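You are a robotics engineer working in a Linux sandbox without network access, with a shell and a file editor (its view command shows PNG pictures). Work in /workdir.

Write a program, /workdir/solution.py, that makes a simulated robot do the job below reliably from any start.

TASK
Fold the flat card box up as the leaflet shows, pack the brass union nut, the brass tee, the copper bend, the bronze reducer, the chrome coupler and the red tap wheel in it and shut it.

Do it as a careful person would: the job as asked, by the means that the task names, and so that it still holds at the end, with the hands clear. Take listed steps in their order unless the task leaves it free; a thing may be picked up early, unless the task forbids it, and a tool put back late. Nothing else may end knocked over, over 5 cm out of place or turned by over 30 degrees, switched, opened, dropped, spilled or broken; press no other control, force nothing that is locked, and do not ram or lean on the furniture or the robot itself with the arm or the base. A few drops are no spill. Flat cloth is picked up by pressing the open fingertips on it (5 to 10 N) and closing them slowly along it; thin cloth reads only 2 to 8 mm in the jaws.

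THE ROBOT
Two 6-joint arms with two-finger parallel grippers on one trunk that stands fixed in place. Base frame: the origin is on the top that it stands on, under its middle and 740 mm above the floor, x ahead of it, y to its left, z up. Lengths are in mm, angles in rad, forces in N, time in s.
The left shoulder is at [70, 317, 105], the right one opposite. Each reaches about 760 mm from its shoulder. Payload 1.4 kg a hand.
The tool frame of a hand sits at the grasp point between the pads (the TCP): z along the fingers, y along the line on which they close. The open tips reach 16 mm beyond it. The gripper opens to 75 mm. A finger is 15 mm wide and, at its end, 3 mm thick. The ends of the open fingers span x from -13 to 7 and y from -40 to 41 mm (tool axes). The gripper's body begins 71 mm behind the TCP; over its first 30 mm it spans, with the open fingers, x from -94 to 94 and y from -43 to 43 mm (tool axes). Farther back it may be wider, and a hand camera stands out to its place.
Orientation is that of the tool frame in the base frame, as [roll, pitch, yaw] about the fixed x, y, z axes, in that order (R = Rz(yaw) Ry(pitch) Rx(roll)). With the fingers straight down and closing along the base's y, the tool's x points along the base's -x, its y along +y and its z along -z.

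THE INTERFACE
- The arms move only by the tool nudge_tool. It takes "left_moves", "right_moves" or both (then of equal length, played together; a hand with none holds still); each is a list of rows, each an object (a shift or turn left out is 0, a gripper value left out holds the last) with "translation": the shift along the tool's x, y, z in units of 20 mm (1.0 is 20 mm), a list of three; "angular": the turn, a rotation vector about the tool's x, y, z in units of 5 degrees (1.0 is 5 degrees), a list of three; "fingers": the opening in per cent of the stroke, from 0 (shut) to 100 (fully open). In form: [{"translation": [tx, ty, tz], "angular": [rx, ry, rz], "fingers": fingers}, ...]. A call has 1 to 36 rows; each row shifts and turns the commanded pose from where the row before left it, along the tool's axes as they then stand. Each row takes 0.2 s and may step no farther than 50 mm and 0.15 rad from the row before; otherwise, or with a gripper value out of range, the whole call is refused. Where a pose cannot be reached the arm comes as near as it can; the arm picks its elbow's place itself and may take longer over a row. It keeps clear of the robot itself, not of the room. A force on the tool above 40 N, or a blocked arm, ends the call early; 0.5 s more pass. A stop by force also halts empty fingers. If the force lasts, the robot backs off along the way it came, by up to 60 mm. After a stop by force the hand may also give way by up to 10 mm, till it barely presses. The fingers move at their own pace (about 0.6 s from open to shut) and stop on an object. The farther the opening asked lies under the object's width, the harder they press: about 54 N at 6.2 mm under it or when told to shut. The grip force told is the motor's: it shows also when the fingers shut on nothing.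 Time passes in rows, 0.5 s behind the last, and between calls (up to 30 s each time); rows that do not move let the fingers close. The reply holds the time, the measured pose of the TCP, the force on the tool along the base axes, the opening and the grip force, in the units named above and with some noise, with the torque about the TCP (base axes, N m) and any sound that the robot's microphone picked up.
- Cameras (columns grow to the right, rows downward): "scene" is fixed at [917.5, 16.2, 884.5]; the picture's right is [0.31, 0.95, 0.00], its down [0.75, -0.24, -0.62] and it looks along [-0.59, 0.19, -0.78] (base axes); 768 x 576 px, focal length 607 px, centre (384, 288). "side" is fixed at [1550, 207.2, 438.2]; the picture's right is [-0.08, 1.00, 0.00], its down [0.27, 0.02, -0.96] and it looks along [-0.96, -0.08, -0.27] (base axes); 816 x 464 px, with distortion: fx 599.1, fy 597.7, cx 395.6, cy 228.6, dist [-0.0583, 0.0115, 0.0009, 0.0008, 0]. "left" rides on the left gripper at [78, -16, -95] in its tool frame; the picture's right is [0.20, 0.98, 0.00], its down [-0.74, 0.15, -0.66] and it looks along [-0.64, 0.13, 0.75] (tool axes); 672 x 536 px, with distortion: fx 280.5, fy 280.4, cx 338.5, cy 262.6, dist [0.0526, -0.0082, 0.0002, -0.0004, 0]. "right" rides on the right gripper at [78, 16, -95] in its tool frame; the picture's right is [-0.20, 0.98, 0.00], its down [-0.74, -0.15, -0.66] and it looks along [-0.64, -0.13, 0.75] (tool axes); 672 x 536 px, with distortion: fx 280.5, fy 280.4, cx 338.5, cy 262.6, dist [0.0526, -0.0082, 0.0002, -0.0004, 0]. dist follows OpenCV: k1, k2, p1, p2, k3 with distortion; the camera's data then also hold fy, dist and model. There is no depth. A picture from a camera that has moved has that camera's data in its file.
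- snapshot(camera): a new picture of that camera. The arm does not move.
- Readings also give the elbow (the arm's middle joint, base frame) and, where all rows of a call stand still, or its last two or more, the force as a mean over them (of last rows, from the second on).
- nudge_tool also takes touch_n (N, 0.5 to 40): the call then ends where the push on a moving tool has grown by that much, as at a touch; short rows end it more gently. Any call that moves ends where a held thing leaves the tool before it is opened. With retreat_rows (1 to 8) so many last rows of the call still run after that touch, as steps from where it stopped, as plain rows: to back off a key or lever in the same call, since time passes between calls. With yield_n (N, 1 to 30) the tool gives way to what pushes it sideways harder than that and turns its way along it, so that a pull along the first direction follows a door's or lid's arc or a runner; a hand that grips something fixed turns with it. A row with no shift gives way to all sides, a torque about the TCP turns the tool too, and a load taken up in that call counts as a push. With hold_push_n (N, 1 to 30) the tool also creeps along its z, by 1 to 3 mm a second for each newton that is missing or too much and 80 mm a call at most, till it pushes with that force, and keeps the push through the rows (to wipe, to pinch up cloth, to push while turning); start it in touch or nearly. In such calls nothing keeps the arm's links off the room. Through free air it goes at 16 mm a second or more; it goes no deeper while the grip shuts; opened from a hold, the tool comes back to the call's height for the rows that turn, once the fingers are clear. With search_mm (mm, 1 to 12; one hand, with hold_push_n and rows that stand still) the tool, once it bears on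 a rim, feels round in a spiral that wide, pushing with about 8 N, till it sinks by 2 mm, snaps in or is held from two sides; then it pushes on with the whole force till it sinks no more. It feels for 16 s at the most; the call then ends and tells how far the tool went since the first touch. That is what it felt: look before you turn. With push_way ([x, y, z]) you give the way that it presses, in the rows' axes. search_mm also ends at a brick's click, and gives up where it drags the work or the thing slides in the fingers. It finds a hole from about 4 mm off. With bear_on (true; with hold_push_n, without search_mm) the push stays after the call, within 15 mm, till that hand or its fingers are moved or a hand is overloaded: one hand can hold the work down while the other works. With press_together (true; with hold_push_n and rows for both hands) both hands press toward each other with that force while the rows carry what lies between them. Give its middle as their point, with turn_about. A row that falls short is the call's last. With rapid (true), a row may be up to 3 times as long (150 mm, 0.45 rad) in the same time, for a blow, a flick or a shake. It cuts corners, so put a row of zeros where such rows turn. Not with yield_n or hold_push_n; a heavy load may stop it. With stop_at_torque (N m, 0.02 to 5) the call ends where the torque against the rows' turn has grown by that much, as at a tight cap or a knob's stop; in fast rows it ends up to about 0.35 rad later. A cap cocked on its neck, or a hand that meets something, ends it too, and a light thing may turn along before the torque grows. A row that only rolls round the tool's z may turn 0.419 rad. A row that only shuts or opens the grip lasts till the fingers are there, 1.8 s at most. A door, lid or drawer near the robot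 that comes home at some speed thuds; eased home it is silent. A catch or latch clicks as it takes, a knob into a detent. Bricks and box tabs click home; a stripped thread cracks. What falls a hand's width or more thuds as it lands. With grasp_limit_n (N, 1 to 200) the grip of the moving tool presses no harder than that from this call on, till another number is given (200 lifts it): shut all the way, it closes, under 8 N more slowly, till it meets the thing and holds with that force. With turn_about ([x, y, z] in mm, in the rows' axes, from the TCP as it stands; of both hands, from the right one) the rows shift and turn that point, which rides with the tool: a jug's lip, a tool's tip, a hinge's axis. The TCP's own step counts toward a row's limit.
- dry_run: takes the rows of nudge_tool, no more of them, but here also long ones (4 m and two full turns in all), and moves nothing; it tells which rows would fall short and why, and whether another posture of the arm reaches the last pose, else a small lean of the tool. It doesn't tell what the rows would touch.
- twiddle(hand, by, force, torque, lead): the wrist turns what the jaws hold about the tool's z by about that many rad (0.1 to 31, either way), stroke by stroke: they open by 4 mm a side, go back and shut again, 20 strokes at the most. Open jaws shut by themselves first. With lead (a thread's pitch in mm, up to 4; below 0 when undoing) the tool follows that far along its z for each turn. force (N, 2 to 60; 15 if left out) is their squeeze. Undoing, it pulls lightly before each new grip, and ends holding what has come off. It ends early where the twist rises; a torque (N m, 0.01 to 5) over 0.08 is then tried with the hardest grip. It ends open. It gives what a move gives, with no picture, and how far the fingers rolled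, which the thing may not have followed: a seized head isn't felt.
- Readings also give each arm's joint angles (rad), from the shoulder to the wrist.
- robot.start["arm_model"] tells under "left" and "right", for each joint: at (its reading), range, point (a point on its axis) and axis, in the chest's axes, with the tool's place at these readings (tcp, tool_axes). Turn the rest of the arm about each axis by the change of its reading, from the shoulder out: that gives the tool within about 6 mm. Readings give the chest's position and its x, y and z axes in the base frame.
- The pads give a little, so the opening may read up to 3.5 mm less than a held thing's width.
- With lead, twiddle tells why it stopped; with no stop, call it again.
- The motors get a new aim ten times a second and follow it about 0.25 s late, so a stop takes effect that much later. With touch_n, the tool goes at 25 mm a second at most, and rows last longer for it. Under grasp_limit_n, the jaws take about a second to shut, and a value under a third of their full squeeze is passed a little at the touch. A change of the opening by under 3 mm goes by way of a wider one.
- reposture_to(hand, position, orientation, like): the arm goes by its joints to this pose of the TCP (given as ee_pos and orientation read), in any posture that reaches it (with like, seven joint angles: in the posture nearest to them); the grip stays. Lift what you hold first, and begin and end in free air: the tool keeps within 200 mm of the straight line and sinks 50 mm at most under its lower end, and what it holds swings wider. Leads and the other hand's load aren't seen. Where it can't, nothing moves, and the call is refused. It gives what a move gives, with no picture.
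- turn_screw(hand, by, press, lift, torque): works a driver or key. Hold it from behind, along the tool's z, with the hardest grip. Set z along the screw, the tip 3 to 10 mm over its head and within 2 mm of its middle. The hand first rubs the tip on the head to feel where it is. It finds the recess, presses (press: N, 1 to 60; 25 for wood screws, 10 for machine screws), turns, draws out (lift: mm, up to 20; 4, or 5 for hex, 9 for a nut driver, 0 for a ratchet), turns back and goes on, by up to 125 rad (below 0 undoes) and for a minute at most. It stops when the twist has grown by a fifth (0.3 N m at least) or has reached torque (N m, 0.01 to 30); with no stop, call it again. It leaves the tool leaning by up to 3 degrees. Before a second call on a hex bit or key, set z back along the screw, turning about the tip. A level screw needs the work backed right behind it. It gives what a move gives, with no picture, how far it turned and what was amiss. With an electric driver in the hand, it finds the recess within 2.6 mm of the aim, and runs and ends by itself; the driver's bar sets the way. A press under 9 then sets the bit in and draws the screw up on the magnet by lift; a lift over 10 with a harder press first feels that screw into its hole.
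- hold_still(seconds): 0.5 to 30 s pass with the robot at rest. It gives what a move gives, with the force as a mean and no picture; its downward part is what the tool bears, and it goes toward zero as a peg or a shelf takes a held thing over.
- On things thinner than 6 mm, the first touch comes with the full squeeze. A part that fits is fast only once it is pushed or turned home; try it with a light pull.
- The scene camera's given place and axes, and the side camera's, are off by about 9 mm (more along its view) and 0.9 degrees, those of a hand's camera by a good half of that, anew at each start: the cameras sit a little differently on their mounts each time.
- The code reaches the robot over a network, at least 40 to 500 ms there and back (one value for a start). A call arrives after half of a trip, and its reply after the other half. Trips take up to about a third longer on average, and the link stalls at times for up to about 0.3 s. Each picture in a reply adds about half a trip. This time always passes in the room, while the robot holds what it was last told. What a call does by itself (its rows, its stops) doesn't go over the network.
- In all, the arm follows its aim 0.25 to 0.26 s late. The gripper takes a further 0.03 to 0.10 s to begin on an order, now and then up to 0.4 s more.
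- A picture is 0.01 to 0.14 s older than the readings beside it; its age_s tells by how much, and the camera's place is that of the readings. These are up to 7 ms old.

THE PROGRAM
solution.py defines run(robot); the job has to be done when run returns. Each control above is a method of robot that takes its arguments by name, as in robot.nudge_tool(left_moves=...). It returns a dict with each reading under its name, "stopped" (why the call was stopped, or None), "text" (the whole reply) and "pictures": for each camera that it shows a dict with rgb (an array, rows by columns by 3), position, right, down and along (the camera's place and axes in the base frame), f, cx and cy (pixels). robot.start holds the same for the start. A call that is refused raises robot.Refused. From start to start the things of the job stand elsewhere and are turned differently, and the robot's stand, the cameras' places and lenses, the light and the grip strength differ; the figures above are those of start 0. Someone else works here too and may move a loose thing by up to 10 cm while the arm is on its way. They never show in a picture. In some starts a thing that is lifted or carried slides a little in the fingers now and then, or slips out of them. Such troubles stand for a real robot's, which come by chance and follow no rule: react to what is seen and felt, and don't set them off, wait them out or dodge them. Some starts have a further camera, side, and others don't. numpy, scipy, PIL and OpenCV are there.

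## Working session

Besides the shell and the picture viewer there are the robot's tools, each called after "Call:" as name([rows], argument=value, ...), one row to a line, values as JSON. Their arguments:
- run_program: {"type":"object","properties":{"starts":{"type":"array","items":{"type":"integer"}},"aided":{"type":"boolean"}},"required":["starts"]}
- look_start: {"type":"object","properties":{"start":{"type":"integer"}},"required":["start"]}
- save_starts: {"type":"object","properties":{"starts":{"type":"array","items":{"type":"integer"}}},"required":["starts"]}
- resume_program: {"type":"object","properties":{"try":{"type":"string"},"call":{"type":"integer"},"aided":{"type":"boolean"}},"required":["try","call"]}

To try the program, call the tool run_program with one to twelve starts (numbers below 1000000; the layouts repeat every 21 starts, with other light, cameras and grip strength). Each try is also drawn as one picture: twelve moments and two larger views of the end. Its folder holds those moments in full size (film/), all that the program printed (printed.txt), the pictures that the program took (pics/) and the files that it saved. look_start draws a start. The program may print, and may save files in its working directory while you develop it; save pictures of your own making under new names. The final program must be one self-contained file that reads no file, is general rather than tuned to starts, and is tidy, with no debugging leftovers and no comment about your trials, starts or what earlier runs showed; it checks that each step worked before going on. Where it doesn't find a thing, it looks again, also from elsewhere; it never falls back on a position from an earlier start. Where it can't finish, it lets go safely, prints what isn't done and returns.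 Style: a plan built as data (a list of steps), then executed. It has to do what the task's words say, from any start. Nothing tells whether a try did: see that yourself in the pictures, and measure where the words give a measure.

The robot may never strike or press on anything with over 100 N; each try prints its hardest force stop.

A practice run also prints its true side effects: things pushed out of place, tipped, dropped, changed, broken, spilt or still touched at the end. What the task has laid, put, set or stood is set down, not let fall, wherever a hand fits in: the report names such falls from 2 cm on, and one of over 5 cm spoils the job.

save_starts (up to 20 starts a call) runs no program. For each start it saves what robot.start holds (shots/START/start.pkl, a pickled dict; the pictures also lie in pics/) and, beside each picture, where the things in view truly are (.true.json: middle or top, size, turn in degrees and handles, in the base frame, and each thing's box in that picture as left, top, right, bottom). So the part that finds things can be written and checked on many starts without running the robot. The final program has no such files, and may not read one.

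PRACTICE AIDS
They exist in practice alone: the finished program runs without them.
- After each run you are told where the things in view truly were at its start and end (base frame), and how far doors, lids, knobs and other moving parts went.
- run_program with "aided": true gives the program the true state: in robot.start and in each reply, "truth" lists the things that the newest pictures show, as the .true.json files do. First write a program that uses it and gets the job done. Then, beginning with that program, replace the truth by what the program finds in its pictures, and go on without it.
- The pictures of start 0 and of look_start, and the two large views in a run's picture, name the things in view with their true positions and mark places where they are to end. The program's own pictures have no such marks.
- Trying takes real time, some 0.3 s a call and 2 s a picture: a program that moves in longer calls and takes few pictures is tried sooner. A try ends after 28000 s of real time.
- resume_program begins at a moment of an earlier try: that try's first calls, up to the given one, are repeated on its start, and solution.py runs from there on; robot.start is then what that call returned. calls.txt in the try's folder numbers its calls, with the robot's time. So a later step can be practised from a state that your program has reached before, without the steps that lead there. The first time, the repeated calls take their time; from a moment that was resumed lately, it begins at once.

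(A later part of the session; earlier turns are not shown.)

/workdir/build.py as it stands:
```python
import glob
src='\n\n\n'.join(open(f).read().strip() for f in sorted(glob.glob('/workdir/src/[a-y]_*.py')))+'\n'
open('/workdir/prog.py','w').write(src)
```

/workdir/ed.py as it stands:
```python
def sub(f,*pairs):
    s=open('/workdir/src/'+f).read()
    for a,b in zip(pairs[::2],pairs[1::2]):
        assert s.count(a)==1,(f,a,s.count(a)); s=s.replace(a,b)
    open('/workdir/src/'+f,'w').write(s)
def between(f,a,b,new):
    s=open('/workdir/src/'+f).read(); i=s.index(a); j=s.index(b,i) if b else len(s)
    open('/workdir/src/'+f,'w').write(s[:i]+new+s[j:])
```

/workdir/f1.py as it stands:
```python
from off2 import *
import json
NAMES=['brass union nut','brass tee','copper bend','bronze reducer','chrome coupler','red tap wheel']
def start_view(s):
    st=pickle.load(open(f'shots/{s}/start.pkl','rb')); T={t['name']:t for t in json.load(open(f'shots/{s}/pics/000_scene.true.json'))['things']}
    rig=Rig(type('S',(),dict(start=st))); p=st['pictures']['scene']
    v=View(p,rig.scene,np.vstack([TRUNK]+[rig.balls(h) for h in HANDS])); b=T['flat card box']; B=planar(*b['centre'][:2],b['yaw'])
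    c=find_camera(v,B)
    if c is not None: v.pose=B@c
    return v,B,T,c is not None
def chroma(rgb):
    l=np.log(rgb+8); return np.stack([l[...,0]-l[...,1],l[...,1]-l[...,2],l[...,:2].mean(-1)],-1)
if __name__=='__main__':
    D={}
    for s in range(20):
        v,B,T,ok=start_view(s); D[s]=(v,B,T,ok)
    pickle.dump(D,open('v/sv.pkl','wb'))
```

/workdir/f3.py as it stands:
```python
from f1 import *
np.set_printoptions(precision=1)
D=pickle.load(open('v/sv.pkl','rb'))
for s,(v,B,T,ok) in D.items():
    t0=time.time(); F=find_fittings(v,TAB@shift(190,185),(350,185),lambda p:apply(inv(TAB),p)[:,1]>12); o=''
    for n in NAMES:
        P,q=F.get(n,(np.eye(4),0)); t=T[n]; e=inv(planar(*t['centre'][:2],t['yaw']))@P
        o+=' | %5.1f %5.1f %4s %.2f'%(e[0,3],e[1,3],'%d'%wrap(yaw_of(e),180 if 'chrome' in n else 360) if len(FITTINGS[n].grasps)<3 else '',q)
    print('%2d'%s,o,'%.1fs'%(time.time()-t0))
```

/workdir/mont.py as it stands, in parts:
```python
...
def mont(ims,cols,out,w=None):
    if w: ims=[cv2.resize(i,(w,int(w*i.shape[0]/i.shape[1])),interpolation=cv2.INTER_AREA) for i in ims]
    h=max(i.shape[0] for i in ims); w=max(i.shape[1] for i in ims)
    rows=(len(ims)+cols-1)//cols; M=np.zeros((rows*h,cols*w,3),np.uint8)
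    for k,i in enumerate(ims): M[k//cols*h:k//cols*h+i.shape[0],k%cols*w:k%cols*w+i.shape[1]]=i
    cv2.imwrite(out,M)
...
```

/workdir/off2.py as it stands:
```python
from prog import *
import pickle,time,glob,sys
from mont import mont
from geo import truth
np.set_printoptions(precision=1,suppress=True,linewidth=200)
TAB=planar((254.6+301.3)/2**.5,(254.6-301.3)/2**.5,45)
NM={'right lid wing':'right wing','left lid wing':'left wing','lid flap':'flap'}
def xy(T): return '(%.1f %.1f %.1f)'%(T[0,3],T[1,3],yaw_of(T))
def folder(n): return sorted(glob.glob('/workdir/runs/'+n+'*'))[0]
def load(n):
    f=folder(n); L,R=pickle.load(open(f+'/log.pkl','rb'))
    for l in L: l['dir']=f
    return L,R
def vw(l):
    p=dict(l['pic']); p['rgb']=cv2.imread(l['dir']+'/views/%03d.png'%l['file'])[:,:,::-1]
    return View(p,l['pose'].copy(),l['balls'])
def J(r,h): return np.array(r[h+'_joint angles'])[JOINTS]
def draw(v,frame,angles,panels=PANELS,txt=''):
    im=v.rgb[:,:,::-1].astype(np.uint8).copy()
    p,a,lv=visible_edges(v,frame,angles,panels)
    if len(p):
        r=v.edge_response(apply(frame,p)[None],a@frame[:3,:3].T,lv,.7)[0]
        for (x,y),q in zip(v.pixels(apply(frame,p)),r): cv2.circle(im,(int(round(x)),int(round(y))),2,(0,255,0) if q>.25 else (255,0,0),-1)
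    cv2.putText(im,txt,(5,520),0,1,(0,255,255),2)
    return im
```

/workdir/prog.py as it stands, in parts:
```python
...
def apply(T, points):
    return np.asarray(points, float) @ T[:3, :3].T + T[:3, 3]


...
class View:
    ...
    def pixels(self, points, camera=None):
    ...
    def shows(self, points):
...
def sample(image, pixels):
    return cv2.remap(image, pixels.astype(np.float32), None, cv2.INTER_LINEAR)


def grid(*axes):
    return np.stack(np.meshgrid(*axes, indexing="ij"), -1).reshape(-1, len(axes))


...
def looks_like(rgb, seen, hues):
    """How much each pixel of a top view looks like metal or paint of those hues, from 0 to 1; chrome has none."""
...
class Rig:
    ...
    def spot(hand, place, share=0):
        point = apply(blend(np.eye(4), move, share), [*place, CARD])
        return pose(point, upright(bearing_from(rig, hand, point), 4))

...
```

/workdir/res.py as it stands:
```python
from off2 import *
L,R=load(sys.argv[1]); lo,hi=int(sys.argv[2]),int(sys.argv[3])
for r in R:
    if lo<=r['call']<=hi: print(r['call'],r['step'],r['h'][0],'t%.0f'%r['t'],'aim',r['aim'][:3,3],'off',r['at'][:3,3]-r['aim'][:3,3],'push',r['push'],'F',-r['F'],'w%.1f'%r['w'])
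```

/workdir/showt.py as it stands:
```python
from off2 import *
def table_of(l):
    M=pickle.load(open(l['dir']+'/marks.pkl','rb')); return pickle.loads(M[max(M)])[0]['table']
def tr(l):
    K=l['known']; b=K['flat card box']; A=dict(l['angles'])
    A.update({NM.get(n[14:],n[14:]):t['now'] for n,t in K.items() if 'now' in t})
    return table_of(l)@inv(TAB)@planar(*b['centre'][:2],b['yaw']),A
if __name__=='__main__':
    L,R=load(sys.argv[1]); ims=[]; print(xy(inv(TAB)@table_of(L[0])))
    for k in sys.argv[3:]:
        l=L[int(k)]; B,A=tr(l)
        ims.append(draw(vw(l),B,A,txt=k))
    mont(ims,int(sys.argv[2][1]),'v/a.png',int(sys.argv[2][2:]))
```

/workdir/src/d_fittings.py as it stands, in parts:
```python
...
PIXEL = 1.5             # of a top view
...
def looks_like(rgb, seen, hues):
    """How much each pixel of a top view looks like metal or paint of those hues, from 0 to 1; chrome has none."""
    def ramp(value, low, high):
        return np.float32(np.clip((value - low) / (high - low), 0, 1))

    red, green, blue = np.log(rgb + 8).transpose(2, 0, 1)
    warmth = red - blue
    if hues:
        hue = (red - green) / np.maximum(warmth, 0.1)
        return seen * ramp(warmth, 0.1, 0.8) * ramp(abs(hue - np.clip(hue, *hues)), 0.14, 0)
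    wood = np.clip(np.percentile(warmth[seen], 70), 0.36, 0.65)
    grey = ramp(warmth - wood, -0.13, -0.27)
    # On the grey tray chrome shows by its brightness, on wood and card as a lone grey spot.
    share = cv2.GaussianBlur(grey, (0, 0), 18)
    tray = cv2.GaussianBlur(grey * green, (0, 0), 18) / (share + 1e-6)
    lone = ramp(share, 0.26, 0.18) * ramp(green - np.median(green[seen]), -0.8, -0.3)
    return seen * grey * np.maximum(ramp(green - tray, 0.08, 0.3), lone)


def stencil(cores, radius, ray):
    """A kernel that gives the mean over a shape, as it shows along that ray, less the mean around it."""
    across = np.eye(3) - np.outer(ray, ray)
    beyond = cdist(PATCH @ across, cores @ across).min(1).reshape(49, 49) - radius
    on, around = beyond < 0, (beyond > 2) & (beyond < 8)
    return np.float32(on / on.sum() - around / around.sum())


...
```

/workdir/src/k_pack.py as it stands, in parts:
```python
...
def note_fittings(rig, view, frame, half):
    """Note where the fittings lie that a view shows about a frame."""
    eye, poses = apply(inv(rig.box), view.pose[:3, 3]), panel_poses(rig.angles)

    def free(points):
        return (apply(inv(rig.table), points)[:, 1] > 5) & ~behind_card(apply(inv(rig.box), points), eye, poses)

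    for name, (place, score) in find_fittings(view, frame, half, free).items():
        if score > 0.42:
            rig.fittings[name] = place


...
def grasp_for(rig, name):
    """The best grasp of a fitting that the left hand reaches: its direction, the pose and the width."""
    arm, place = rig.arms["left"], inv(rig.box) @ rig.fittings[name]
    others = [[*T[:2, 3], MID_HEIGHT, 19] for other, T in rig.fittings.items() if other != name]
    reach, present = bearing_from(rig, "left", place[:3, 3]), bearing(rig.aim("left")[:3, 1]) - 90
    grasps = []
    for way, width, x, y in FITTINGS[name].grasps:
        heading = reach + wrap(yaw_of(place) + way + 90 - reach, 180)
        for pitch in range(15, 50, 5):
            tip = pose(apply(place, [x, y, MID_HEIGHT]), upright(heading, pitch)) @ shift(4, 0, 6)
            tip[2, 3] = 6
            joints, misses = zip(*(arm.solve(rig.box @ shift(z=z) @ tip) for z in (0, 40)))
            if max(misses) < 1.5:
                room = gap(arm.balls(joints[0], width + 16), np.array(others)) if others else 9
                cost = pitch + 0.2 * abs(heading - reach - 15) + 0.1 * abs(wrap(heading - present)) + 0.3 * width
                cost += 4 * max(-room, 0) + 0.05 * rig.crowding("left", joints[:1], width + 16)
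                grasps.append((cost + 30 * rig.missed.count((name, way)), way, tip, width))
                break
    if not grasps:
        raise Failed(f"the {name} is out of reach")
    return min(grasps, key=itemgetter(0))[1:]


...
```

Call:
resume_program(try="065_start12", call=356, aided=true)

```text
start 12: the program ran to its end; ended at 716 s after 19 calls; force stops 0; side effects: none; picture: runs/067_start12/film.png
truly, at the start (base frame, mm): flat card box middle [245.0, 79.0, 2.0], turned 12.0 degrees; brass union nut middle [471.0, 332.0, 12.0], turned -20.0 degrees; flat card box inside top [245.0, 81.0, 3.0], turned 12.0 degrees; brass tee middle [529.0, 310.0, 14.0], turned -20.0 degrees; copper bend middle [596.0, 287.0, 13.0], turned -20.0 degrees; bronze reducer middle [495.0, 398.0, 14.0], turned -20.0 degrees; chrome coupler middle [554.0, 377.0, 14.0], turned -20.0 degrees; red tap wheel middle [612.0, 356.0, 13.0], turned -20.0 degrees; pink t-shirt middle [312.0, 496.0, 31.0], its own corners (two of the hem, then the upper outer ends) [[379.0, 426.0, 2.0], [313.0, 468.0, 1.0], [385.0, 569.0, 1.0], [317.0, 393.0, 3.0]], the middle of its top edge [300.0, 590.0, 2.0], 18% lying open; flat card box inner wall middle [276.0, -61.0, 2.0], turned to 0.0 degrees (shut 90.0, open 0.0); flat card box wall top middle [271.0, -36.0, 2.0], turned to -0.0 degrees (shut 90.0, open 0.0); flat card box lid flap middle [190.0, 333.0, 2.0], turned to 0.0 degrees (shut 90.0, open 0.0); flat card box right front ear middle [382.0, 12.0, 2.0], turned to -0.0 degrees (shut 90.0, open 0.0); flat card box front wall middle [265.0, -11.0, 2.0], turned to -0.0 degrees (shut 90.0, open 0.0); flat card box left front ear middle [149.0, -39.0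, 2.0], turned to -0.0 degrees (shut 90.0, open 0.0); flat card box right lid wing middle [313.0, 279.0, 2.0], turned to 0.0 degrees (shut 90.0, open 0.0)
truly, at the end (base frame, mm): flat card box middle [316.0, -39.0, 2.0], turned 45.0 degrees; brass union nut middle [257.0, -54.0, 11.0], turned -101.0 degrees; flat card box inside top [314.0, -38.0, 3.0], turned 45.0 degrees; brass tee middle [530.0, 309.0, 14.0], turned -20.0 degrees; copper bend middle [597.0, 286.0, 13.0], turned -20.0 degrees; bronze reducer middle [496.0, 397.0, 14.0], turned -20.0 degrees; chrome coupler middle [555.0, 376.0, 14.0], turned -20.0 degrees; red tap wheel middle [613.0, 355.0, 13.0], turned -20.0 degrees; flat card box wall top middle [362.0, -86.0, 47.0], turned to 88.6 degrees (shut 90.0, open 0.0); flat card box left back ear middle [221.0, -45.0, 24.0], turned to 98.5 degrees (shut 90.0, open 0.0); flat card box back wall middle [252.0, 25.0, 10.0], turned to 22.4 degrees (shut 90.0, open 0.0); flat card box right back ear middle [323.0, 56.0, 24.0], turned to 98.3 degrees (shut 90.0, open 0.0); flat card box inner wall middle [359.0, -83.0, 25.0], turned to 90.5 degrees (shut 90.0, open 0.0); flat card box front wall middle [365.0, -88.0, 24.0], turned to 89.3 degrees (shut 90.0, open 0.0); flat card box left side middle [247.0, -107.0, 24.0], turned to 89.2 degrees (shut 90.0, open 0.0); flat card box right side middle [384.0, 30.0, 24.0], turned to 89.2 degrees (shut 90.0, open 0.0)
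truly, parts that move: flat card box inner wall turns from 90 (shut) to 0 (open) degrees: 0 at the start, 0 to 91 on the way, 90.5 at the end; flat card box wall top turns from 90 (shut) to 0 (open) degrees: -0 at the start, -0 to 89.7 on the way, 88.6 at the end; flat card box lid flap turns from 90 (shut) to 0 (open) degrees: 0 at the start, 0 to 51.5 on the way, 51.5 at the end; flat card box right front ear turns from 90 (shut) to 0 (open) degrees: -0 at the start, -0 to 89.6 on the way, 89.6 at the end; flat card box front wall turns from 90 (shut) to 0 (open) degrees: -0 at the start, -0 to 90 on the way, 89.3 at the end; flat card box left front ear turns from 90 (shut) to 0 (open) degrees: -0 at the start, -0 to 89.6 on the way, 89.6 at the end; flat card box right lid wing turns from 90 (shut) to 0 (open) degrees: 0 at the start, 0 to 96 on the way, 95.9 at the end; flat card box left side turns from 90 (shut) to 0 (open) degrees: 89.2 at the start, 89.2 to 89.2 on the way, 89.2 at the end
STEP 22 pack the brass union nut call 356 t 688 real 0
   view 0 s true (-58.7 51.7 -0.0) f=5
     find_fittings nut 0.94 e(-1 -0), tee 0.86 e(-1 -2 -1), bend 0.90 e(0 -0 -1), reducer 0.88 e(0 0), coupler 0.75 e(-7 -2 -175), wheel 0.88 e(-1 -2) 0.8s
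     grasp_for brass union nut way 75 w34 head -15 pitch 15 at [370.8 150.8] 0.1s
   view 1 l true (-58.7 51.7 -0.0) rw=
     find_fittings nut 0.68 e(-5 3), tee 0.62 e(-2 5 -1), bend 0.65 e(-2 6 -7), reducer 0.80 e(-1 7), coupler 0.68 e(-97 -95 101) 0.5s
     grasp_for brass union nut way 75 w34 head -15 pitch 15 at [372.3 155.3] 0.1s
   view 2 l true (-58.7 51.7 -0.0) rs=
   view 3 s true (-58.7 51.7 -0.0) rs=
     find_box (-60.1 54.5 -0.5) q0.35 0.1s
   view 4 l true (-58.7 51.7 -0.0) lbe
     find_box (-58.1 51.5 -0.2) q0.25 0.1s
     find_box (18.4 -46.4 -5.4) q0.12 0.1s
   view 5 l true (-58.7 50.3 -0.0) wt=
     find_box (-58.1 50.0 -1.2) q0.27 0.1s
     find_box (-58.3 49.8 -1.2) q0.26 0.1s
     find_fittings nut 0.41 e(-1 1) 0.5s
FAILED
END 23 call 375 t 715 real 41
```

```bash
cd /workdir && python3 res.py 067 357 375; cat > f5.py <<'E'
from showt import *
ims=[]
for a in sys.argv[1:]:
    run,k=a.split(':'); l=load(run)[0][int(k)]; v=vw(l); im=v.rgb[:,:,::-1].astype(np.uint8).copy(); C=table_of(l)@inv(TAB); P=[]
    for n in FITTINGS:
        if n in l['truth']:
            p=apply(C,l['truth'][n]['centre']); P.append(p); cv2.circle(im,tuple(v.pixels(p).astype(int)),3,(0,255,0),-1)
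    c=np.mean(P,0); ax=[np.arange(-135,135,PIXEL)]*2; sp=grid(*ax,[12.5])+[*c[:2],0]
    seen=v.shows(sp).reshape(180,180); rgb=sample(v.rgb,v.pixels(sp).reshape(180,180,2))
    g=lambda h:cv2.cvtColor(np.uint8(looks_like(rgb,seen,h)*200+55*~seen),cv2.COLOR_GRAY2BGR)
    t=np.vstack([np.hstack([rgb[...,::-1].astype(np.uint8),g(None),g((.7,1.05))]),np.hstack([g(BRASS),g((.33,.42)),g((.45,.6))])])
    ims+=[cv2.putText(im,a,(5,520),0,1,(0,255,255),2),t]
mont(ims,4 if len(ims)>4 else 2,'v/a.png',490 if len(ims)>4 else 700)
E
python3 f5.py 067:1 067:5
```

```text
357 22 r t690 aim [-11.4 -65.8  12. ] off [-2.9 -0.6 -2.8] push [0. 0. 0.] F [-0.5 -0.2 -0. ] w31.6
358 22 r t691 aim [-11.4 -65.8  81.9] off [-0.1 -0.6  0.2] push [0. 0. 0.] F [1.8 0.5 1.5] w31.6
359 22 r t694 aim [-235.2 -324.2  170. ] off [-1.2  0.9 -1. ] push [0. 0. 0.] F [-2.1  2.  -3. ] w31.6
361 22 l t698 aim [370.8 150.8  77.9] off [ 3.  -0.9  0.8] push [0. 0. 0.] F [ 2.6 -3.1  1.9] w49.8
363 22 l t701 aim [372.3 155.3   5.9] off [-1.7  1.7  2.5] push [0. 0. 0.] F [-0.4  2.  -5.1] w49.8
364 22 l t702 aim [372.3 155.3   5.9] off [-1.   2.6  2.5] push [0. 0. 0.] F [ 0.3 -1.3 -5.5] w30.9
365 22 l t704 aim [372.3 155.3  45.9] off [ 1.6  1.8 -1.4] push [0. 0. 0.] F [-0.8  0.2  1.3] w30.9
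366 22 l t706 aim [155.    5.   65.9] off [-3.3  1.4 -3.3] push [0. 0. 0.] F [ 0.6 -2.3  1.3] w30.9
369 22 l t709 aim [-52.   33.   66.4] off [ 0.9  2.3 -2.3] push [0. 0. 0.] F [-0.9 -2.3  0.5] w30.8
371 22 l t712 aim [-52.   33.    5.4] off [ 0.7  5.3 -0.2] push [ 0.  0. -1.] F [-0.1 -0.2 -5.8] w30.8
372 22 l t713 aim [-52.   33.    5.4] off [0.8 4.1 0.2] push [ 0.  0. -1.] F [-0.3 -0.6 -4.6] w39.8
373 22 l t714 aim [-52.   33.   67.4] off [-0.7  0.5 -1.3] push [0. 0. 0.] F [ 0.5 -0.1  1.9] w39.8
374 22 l t715 aim [-0.  25.1 94.9] off [-0.3  2.8 -2.7] push [0. 0. 0.] F [ 0.8 -2.8  1.3] w61.9
```

View /workdir/v/a.png

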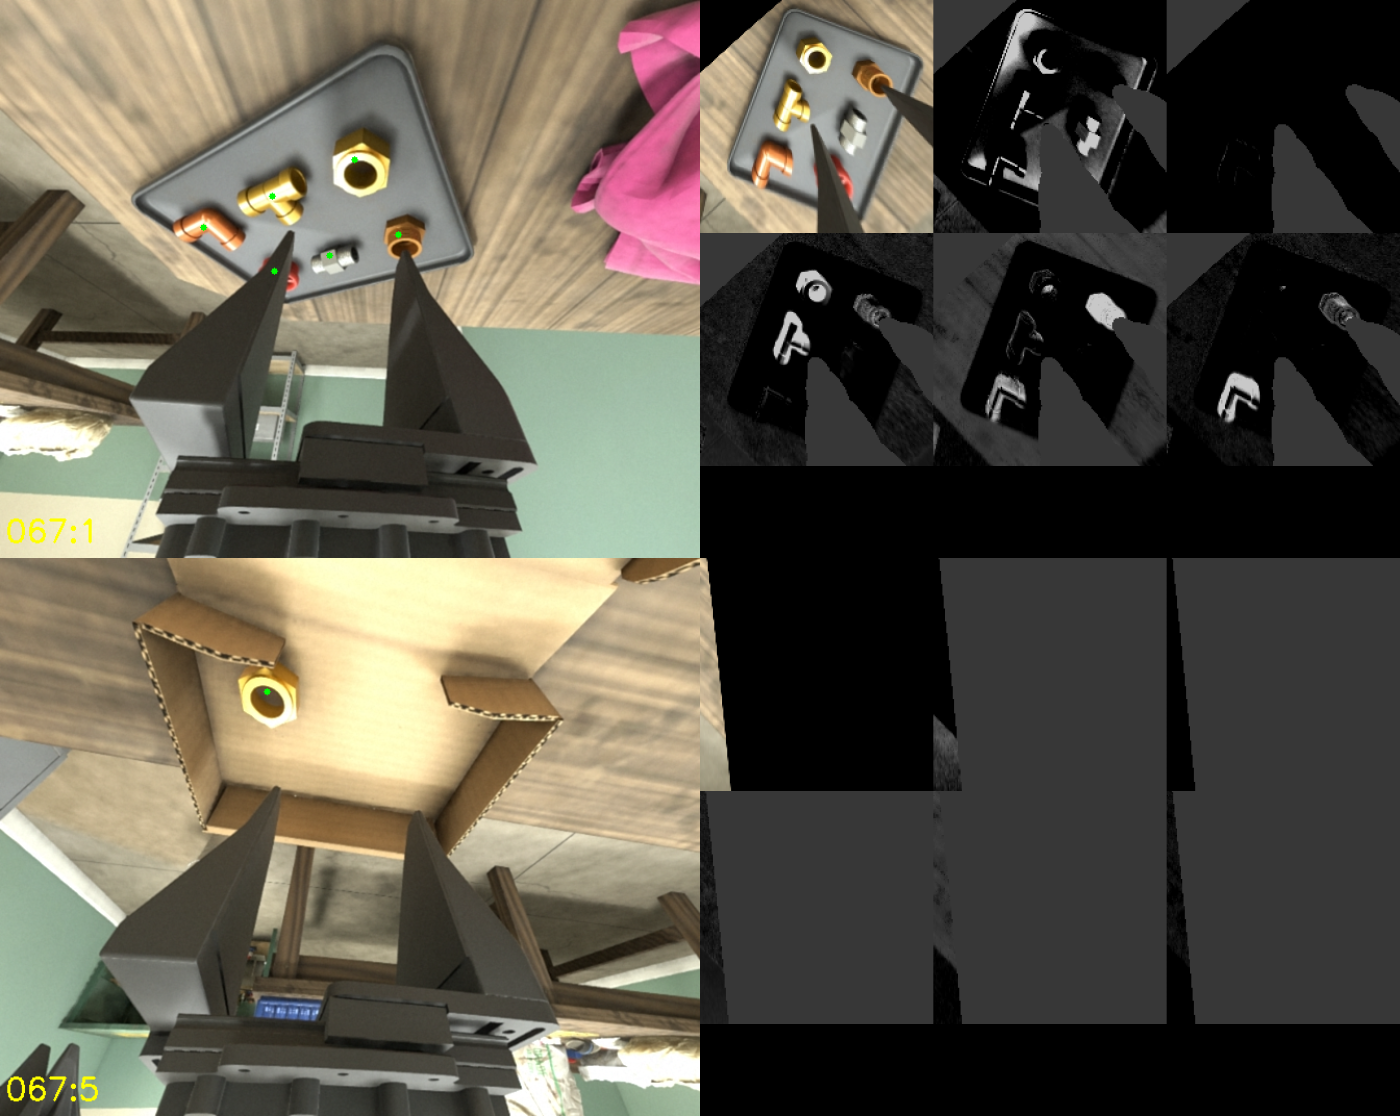

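```bash
cd /workdir && cat > /tmp/e.py <<'E'
from ed import *
between('d_fittings.py','    red, green, blue','def stencil','''    def blurred(image, mm):
        return cv2.GaussianBlur(image, (0, 0), mm / PIXEL)

    red, green, blue = np.log(rgb + 8).transpose(2, 0, 1)
    warmth = red - blue
    if hues:
        hue = (red - green) / np.maximum(warmth, 0.1)
        likeness = ramp(warmth, 0.1, 0.9) * ramp(abs(hue - np.clip(hue, *hues)), 0.14, 0)
        return seen * ramp(likeness, min(np.median(likeness[seen]), 0.7), 0.9)
    wood = np.clip(np.percentile(warmth[seen], 70), 0.36, 0.65)
    grey = ramp(warmth - wood, -0.13, -0.27)
    # On the grey tray chrome shows by its glints, on wood and card as a lone grey spot.
    share = blurred(grey, 27)
    tray = blurred(grey * green, 27) / (share + 1e-6)
    glints = ramp(blurred(grey * abs(green - blurred(green, 2.5)), 3), 0.02, 0.06) * ramp(blurred(green, 3) - tray, -0.15, 0.1)
    lone = ramp(share, 0.26, 0.18) * ramp(green - np.median(green[seen]), -0.8, -0.3)
    return seen * grey * np.maximum(glints * ramp(blurred(grey, 4), 0.55, 0.8), lone)


''')
sub('k_pack.py','tip[2, 3] = 6','tip[2, 3] = 7.5','score > 0.42','score > 0.33')
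E
python3 /tmp/e.py; python3 build.py; python3 f3.py | cut -c1-200;  sed -i 's/C=table_of(l)@inv(TAB); P=\[\]/C=table_of(l)@inv(TAB); P=[]/; s/c=np.mean(P,0)/c=P[0] if not (0) else 0/' f5.py; python3 f5.py 067:1 067:5
```

```text
 0  |  -2.8  -3.4      0.88 |  -3.3  -2.8    3 0.80 |  -1.4  -0.9    3 0.87 |  -1.3  -3.3      0.76 |  -7.8  -6.4   -3 0.88 |  -3.3  -3.1      0.89 0.8s
 1  |   0.4   0.9      0.61 |   0.9   0.6    2 0.67 |   1.4   1.3    2 0.80 |   2.1   1.2      0.62 |   0.8  -3.2    2 0.85 |   0.0  -0.5      0.85 0.6s
 2  |  -3.1  -0.4      0.90 |  -3.0   0.6    0 0.93 |  -1.8   1.0    0 0.90 |  -1.3  -0.1      0.77 |  -7.3   0.2    0 0.88 |  -2.9  -0.7      0.94 0.6s
 3  |   1.4   0.3      0.29 |  -2.4  -1.2   -1 0.86 |  -0.4  -1.8    4 0.92 |   0.6   0.8      0.70 |  -4.0  -2.8   -1 0.84 |  -2.4  -2.0      0.91 0.6s
 4  |   1.0   1.1      0.87 |   1.4   0.8    1 0.85 |   1.3   0.9    1 0.85 |   1.0   1.0      0.78 |   8.3  -2.0    1 0.90 |   1.5  -0.5      0.85 0.7s
 5  |  -0.4   2.7      0.84 |  -0.8   1.6   -1 0.53 |  -0.2   3.0   -7 0.64 |  -2.0  -0.0      0.67 |   2.0   7.7   -7 0.83 |  -0.9  -0.5      0.67 0.6s
 6  |   2.1  -1.5      0.53 |   2.5  -1.9    2 0.68 |   2.6  -0.1    3 0.63 |  -0.9  -0.9      0.63 |   9.6  -0.4    2 0.80 |   2.9  -0.2      0.84 0.6s
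 7  |  -1.6  -1.9      0.94 |  -3.9  -1.1    0 0.91 |  -1.4   0.3    0 0.87 |  -2.8  -0.8      0.83 | -10.2  -2.7    0 0.90 |  -3.5  -0.9      0.89 0.6s
 8  |   2.0  -3.9      0.82 |   1.9  -4.0    1 0.79 |   3.8  -0.4   -5 0.87 |   2.6  -0.6      0.63 |   1.7  -8.8    1 0.80 |   2.7   0.9      0.65 0.7s
 9  |  -2.1  -0.7      0.91 |  -0.5  -1.9   -2 0.89 |  -0.0  -1.7   -2 0.92 |  -0.9  -3.8      0.72 |  -3.2   0.5   -2 0.76 |   0.2  -1.9      0.92 0.6s
10  |   0.2  -2.1      0.94 |   1.0  -1.6    2 0.87 |  -0.5   8.7   -4 0.58 |  -0.6  -2.2      0.77 |   2.9  -3.7    2 0.85 |   2.2  -2.9      0.89 0.6s
11  |  -5.2   0.1      0.76 |  -4.5   0.8   -1 0.77 |  -3.4   1.7    0 0.73 |  -2.3  -1.0      0.57 | -11.2   4.9    5 0.76 |  -3.5  -0.7      0.75 0.6s
12  |   0.2  -0.9      0.94 |  -0.1  -2.4   -1 0.87 |   1.5  -1.0   -1 0.92 |   1.6  -0.6      0.81 |  -6.6  -1.6   -1 0.93 |   0.8  -2.5      0.87 0.8s
13  |  -2.0  -0.8      0.78 |  -0.5  -0.1    1 0.75 |   0.0  -0.5    1 0.89 |  -0.0  -0.5      0.77 |  -4.7  -2.2   -4 0.91 |  -0.9  -2.2      0.81 0.6s
14  |  -3.1   0.1      0.86 |  -3.1  -0.2   -2 0.87 |  -1.1   0.9    4 0.86 |  -3.0  -0.9      0.79 | -10.5  -5.4   -8 0.84 |  -3.8  -0.6      0.83 0.6s
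15  |  -1.8  -0.4      0.86 |  -1.3   0.3    0 0.81 |   0.0  -0.3    0 0.82 |  -0.8  -0.5      0.77 |  -4.8   3.1    1 0.87 |   0.5  -0.4      0.81 0.6s
16  |  -2.7   2.5      0.81 |  -2.1   3.7    0 0.83 |  -2.0   4.0    0 0.81 | -456.8 -309.5      0.00 |  -5.4   5.0    0 0.85 |  -3.8   4.1      0.87 0.7s
17  |   4.0  -1.1      0.90 |   3.6  -1.5    1 0.80 |   6.7  -0.5    7 0.77 |   3.4  -2.2      0.76 |  10.2   0.1   -5 0.88 |   4.3   0.4      0.83 0.6s
18  |   4.7   1.3      0.79 |   3.3   0.6    3 0.91 |   2.4   2.4    3 0.88 |   3.0   0.5      0.75 |   6.9   2.8   -3 0.86 |   1.1   1.0      0.89 0.6s
19  |  -1.8  -0.5      0.92 |  -1.3  -1.5    0 0.86 |  -0.8  -1.3    0 0.91 |  -1.0  -3.4      0.76 |  -2.1   2.3    0 0.76 |  -0.5  -4.1      0.79 0.6s
```

View /workdir/v/a.png

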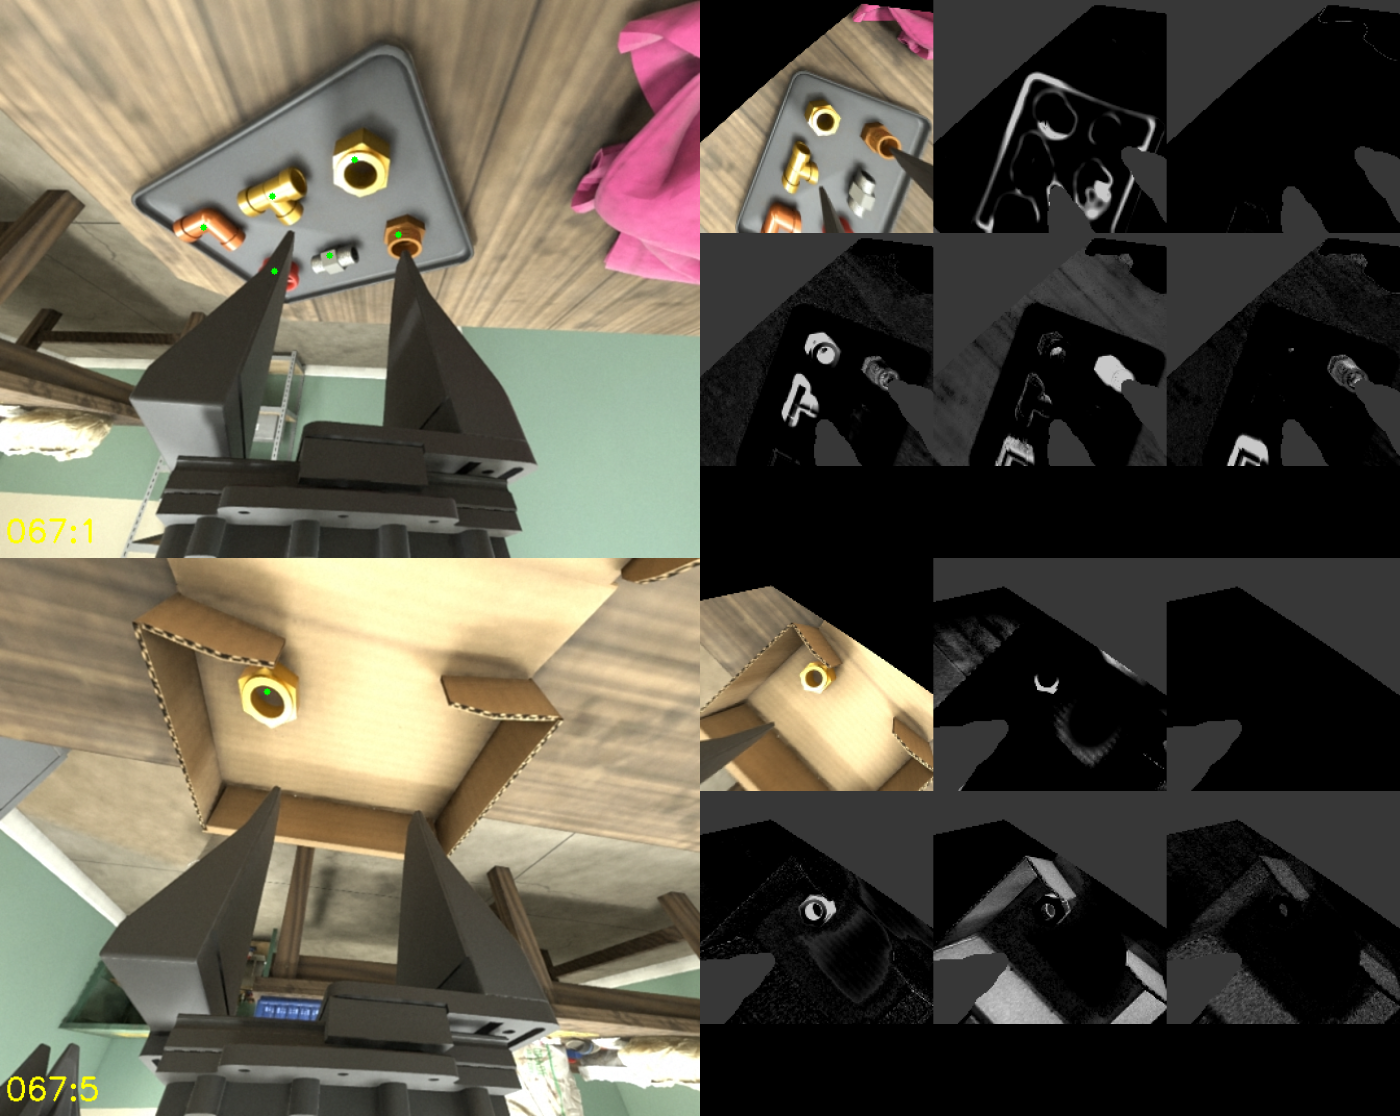

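```bash
cd /workdir; ls; ls src; wc -l src/*; cat solution.py; cat dev.py; cat res_at.py
```

```text
__pycache__
a1.py
boxm.py
build.py
col.py
dev.py
dry.py
e1.py
e2.py
e3.py
ed.py
ex.py
ex_good.py
f1.py
f2.py
f3.py
f4.py
f5.py
fit0.py
fit1.py
geo.py
mont.py
mot.py
mot2.py
off.py
off2.py
pics
prog.py
res.py
res_at.py
runs
s1.py
s2.py
s3.py
s4.py
s5.py
s6.py
s7.py
s8.py
shots
show.py
showt.py
solution.py
src
start0
t.py
t2.py
t3.py
t4.py
t5.py
t6.py
t7.py
t8.py
t9.py
v
a_core.py
b_box.py
c_sight.py
d_fittings.py
e_rig.py
f_blank.py
g_look.py
h_walls.py
i_lid.py
k_pack.py
l_shut.py
y_plan.py
  273 src/a_core.py
  117 src/b_box.py
  227 src/c_sight.py
   92 src/d_fittings.py
  168 src/e_rig.py
  137 src/f_blank.py
   68 src/g_look.py
  224 src/h_walls.py
  133 src/i_lid.py
  124 src/k_pack.py
   49 src/l_shut.py
   50 src/y_plan.py
 1662 total
import sys; sys.path.insert(0,'/workdir')
from dev import *
def run(robot):
    rig=setup(robot,('065_start12',22))
    steps(rig,22,28)
"development harness: logs views with truth, marks for resume"
import sys,pickle,time,os,traceback
sys.path.insert(0,'/workdir')
import prog
from prog import *
np.set_printoptions(precision=1,suppress=True,linewidth=200)
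NM={'right lid wing':'right wing','left lid wing':'left wing','lid flap':'flap'}
TAB=planar((254.6+301.3)/2**.5,(254.6-301.3)/2**.5,45)
def xy(T): return '(%.1f %.1f %.1f)'%(T[0,3],T[1,3],yaw_of(T))
def ab(n): return 'lid' if n=='lid' else ''.join(w[0] for w in n.split())
class Spy:
    def __init__(s,robot): s.robot=robot; s.start=robot.start; s.Refused=robot.Refused; s.calls=0; s.truth={}; s.known={}; s.t0=time.time()
    def __getattr__(s,n):
        def f(**k):
            r=getattr(s.robot,n)(**k); s.calls+=1; s.last=r
            if n=='snapshot': s.truth={t['name']:t for t in r.get('truth') or []}; s.known.update(s.truth)
            short=[l for l in r['text'].split('\n') if not l.startswith(('left_','right_','chest','clock')) and 'joints allow' not in l and 'so far' not in l] if n!='snapshot' else []
            if short: print('  !!',s.calls,' / '.join(short)[:260])
            return r
        return f
LOG=[]; V=dict(verbose=True)
def truth_line(rig):
    T=rig.robot.truth; b=T.get('flat card box'); o=''
    if b: o='true '+xy(inv(TAB)@planar(*b['centre'][:2],b['yaw']))+(' tilt %d'%b['tilt'] if b.get('tilt') else '')
    return o+' '+' '.join('%s=%.0f'%(ab(NM.get(n[14:],n[14:])),t['now']) for n,t in T.items() if abs(t.get('now',0))>1.5)
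_view=Rig.view
def view(rig,c):
    v=_view(rig,c); p=dict(rig.robot.last['pictures'][c]); p['rgb']=None
    LOG.append(dict(cam=c,pic=p,file=len(LOG),pose=v.pose.copy(),balls=v.balls,box=rig.box.copy(),angles=dict(rig.angles),truth=rig.robot.truth,known=dict(rig.robot.known),r={k:x for k,x in rig.reply.items() if k not in('pictures','truth')},call=rig.robot.calls,step=V.get('step')))
    os.makedirs('views',exist_ok=True); cv2.imwrite('views/%03d.png'%(len(LOG)-1),v.rgb[:,:,::-1].astype(np.uint8))
    if V['verbose']: print('   view',len(LOG)-1,c[0],truth_line(rig)[:V.get('cut',26)])
    return v
Rig.view=view
_play=Rig.play; RES=[]
def play(rig,paths,widths,*a):
    try: _play(rig,paths,widths,*a)
    finally:
        for h in paths:
            a=rig.arms[h]; RES.append(dict(h=h,call=rig.robot.calls,step=V.get('step'),err=np.degrees(rig.joints(h)-a.goal),drag=a.drag.copy(),push=a.push@rig.box[:3,:3],q=a.goal,at=rig.at(h),aim=rig.aim(h),F=np.array(rig.reply[h+'_contact_force'])@rig.box[:3,:3],w=rig.width(h),t=rig.reply['clock']))
Rig.play=play
def wrap_print(name,fmt):
    f=getattr(prog,name)
    def g(*a,**k):
        t=time.process_time(); r=f(*a,**k)
        if sys._getframe(1).f_code.co_name not in ('search_box','<listcomp>','<genexpr>') or name!='find_box':
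            if V['verbose']: print('    ',name,fmt(r,a),'%.1fs'%(time.process_time()-t))
        return r
    setattr(prog,name,g)
def tb(T): return xy(inv(V['rig'].table if V['rig'].table is not None else TAB)@T)
wrap_print('find_box',lambda r,a:tb(r[0])+' q%.2f'%r[1])
wrap_print('search_box',lambda r,a:tb(r[0])+' q%.2f'%r[1])
wrap_print('find_angle',lambda r,a:'%s %.0f q%.2f'%(a[3],*r))
wrap_print('find_table',lambda r,a:xy(inv(TAB)@r))
wrap_print('fit_arms',lambda r,a:' '.join(map(tb,r[1]))+' misses '+str(np.array(r[2])))
MARKS={}
def mark(rig,i):
    d={k:v for k,v in rig.__dict__.items() if k not in('robot','reply','sightings')}
    MARKS[i]=pickle.dumps((d,rig.robot.calls,rig.robot.known)); save()
def save():
    pickle.dump(MARKS,open('marks.pkl','wb')); pickle.dump((LOG,RES),open('log.pkl','wb'))
def setup(robot,resume=None):
    spy=Spy(robot); rig=Rig.__new__(Rig) if resume else Rig(spy); V['rig']=rig; rig.robot,rig.reply=spy,robot.start
    if resume:
        rig.__dict__.update({k:v for k,v in Rig(type('S',(),dict(start=pickle.load(open('/workdir/shots/0/start.pkl','rb'))))).__dict__.items() if k not in('robot','reply')})
        d,spy.calls,spy.known=pickle.loads(pickle.load(open('/workdir/runs/%s/marks.pkl'%resume[0],'rb'))[resume[1]]); rig.__dict__.update(d)
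    return rig
_cs=prog.creases_stand
def creases_stand(rig,places,creases):
    rig.robot.known={}; ok=_cs(rig,places,creases)
    def tr():
        K={NM.get(n[14:],n[14:]):t['now'] for n,t in rig.robot.known.items() if 'now' in t}
        return {n:K.get(n) for n in creases}
    t=tr(); print('  CHECK',ok,' '.join('%s %.0f/%s'%(ab(n),rig.angles[n],t[n]) for n in creases))
    if not ok and V.get('lenient') and all(t[n] is not None and c[0]-3<=t[n]<=c[2] for n,c in creases.items()):
        rig.angles.update({n:c[1] if t[n] is None else t[n] for n,c in creases.items()}); return True
    return ok
prog.creases_stand=creases_stand
exec(open('/workdir/src/y_plan.py').read(),prog.__dict__); PLAN=prog.PLAN
def steps(rig,first=0,last=99,plan=None):
    V['lenient']=True
    try:
        for i,st in list(enumerate(plan or PLAN))[first:last]:
            V['step']=i; mark(rig,i); print('STEP',i,st.text,'call',rig.robot.calls,'t %.0f real %.0f'%(rig.reply['clock'],time.time()-rig.robot.t0))
            st.action(rig)
            if not st.check(rig): print('FAILED'); break
        mark(rig,i+1); print('END',i+1,'call',rig.robot.calls,'t %.0f real %.0f'%(rig.reply['clock'],time.time()-rig.robot.t0))
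    except Exception: traceback.print_exc(file=sys.stdout,limit=-3); save()
def peek(rig,tag='',cams=('right','scene')):
    K={}
    for c in cams:
        rig.robot.snapshot(camera=c); K.update({NM.get(n[14:],n[14:]):t['now'] for n,t in rig.robot.truth.items() if 'now' in t})
        if all(n in K for n in ('front wall','wall top','inner wall')): break
    b=rig.robot.known.get('flat card box'); o=''
    if all(n in K for n in ('front wall','wall top','inner wall')):
        o='tab %s'%apply(panel_poses(K)['inner wall'],[50,-165.4,1.5])[1:]
    print('  PEEK',tag,rig.robot.calls,'R',rig.at('right')[:3,3],'w%.1f g%.0f'%(rig.width('right'),rig.reply['right_grasp_force']),o,' '.join('%s=%.1f'%(ab(n),a) for n,a in K.items() if abs(a)>1.5),'box',b and xy(inv(TAB)@planar(*b['centre'][:2],b['yaw'])),b and b.get('tilt'),rig.sounds)
def ff(r,a):
    rig=V['rig']; T=rig.robot.truth; o=[]
    for n,(P,q) in r.items():
        t=T.get(n) or rig.robot.known.get(n); e=''
        if t:
            E=inv(rig.table@inv(TAB)@planar(*t['centre'][:2],t['yaw']))@P; e=' e(%.0f %.0f%s)'%(E[0,3],E[1,3],' %.0f'%yaw_of(E) if len(FITTINGS[n].grasps)<3 else '')
        o.append('%s %.2f%s'%(n.split()[-1],q,e))
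    return ', '.join(o)
wrap_print('find_fittings',ff)
wrap_print('grasp_for',lambda r,a:'%s way %d w%d head %.0f pitch %.0f at %s'%(a[1],r[0],r[2],bearing(r[1][:3,1])-90,np.degrees(np.arccos(-r[1][2,2])),r[1][:2,3]))
"writes solution.py resuming from RUN at step MARK; prints the call"
import sys,pickle,glob,os
from prog import *
run=os.path.basename(sorted(glob.glob('/workdir/runs/'+sys.argv[1]+'*'))[0]); m=int(sys.argv[2]); last=sys.argv[3] if len(sys.argv)>3 else 99
print(run,'call',pickle.loads(pickle.load(open(f'/workdir/runs/{run}/marks.pkl','rb'))[m])[1])
open('solution.py','w').write(f'''import sys; sys.path.insert(0,'/workdir')
from dev import *
def run(robot):
    rig=setup(robot,({run!r},{m}))
    steps(rig,{m},{last})
''')
```

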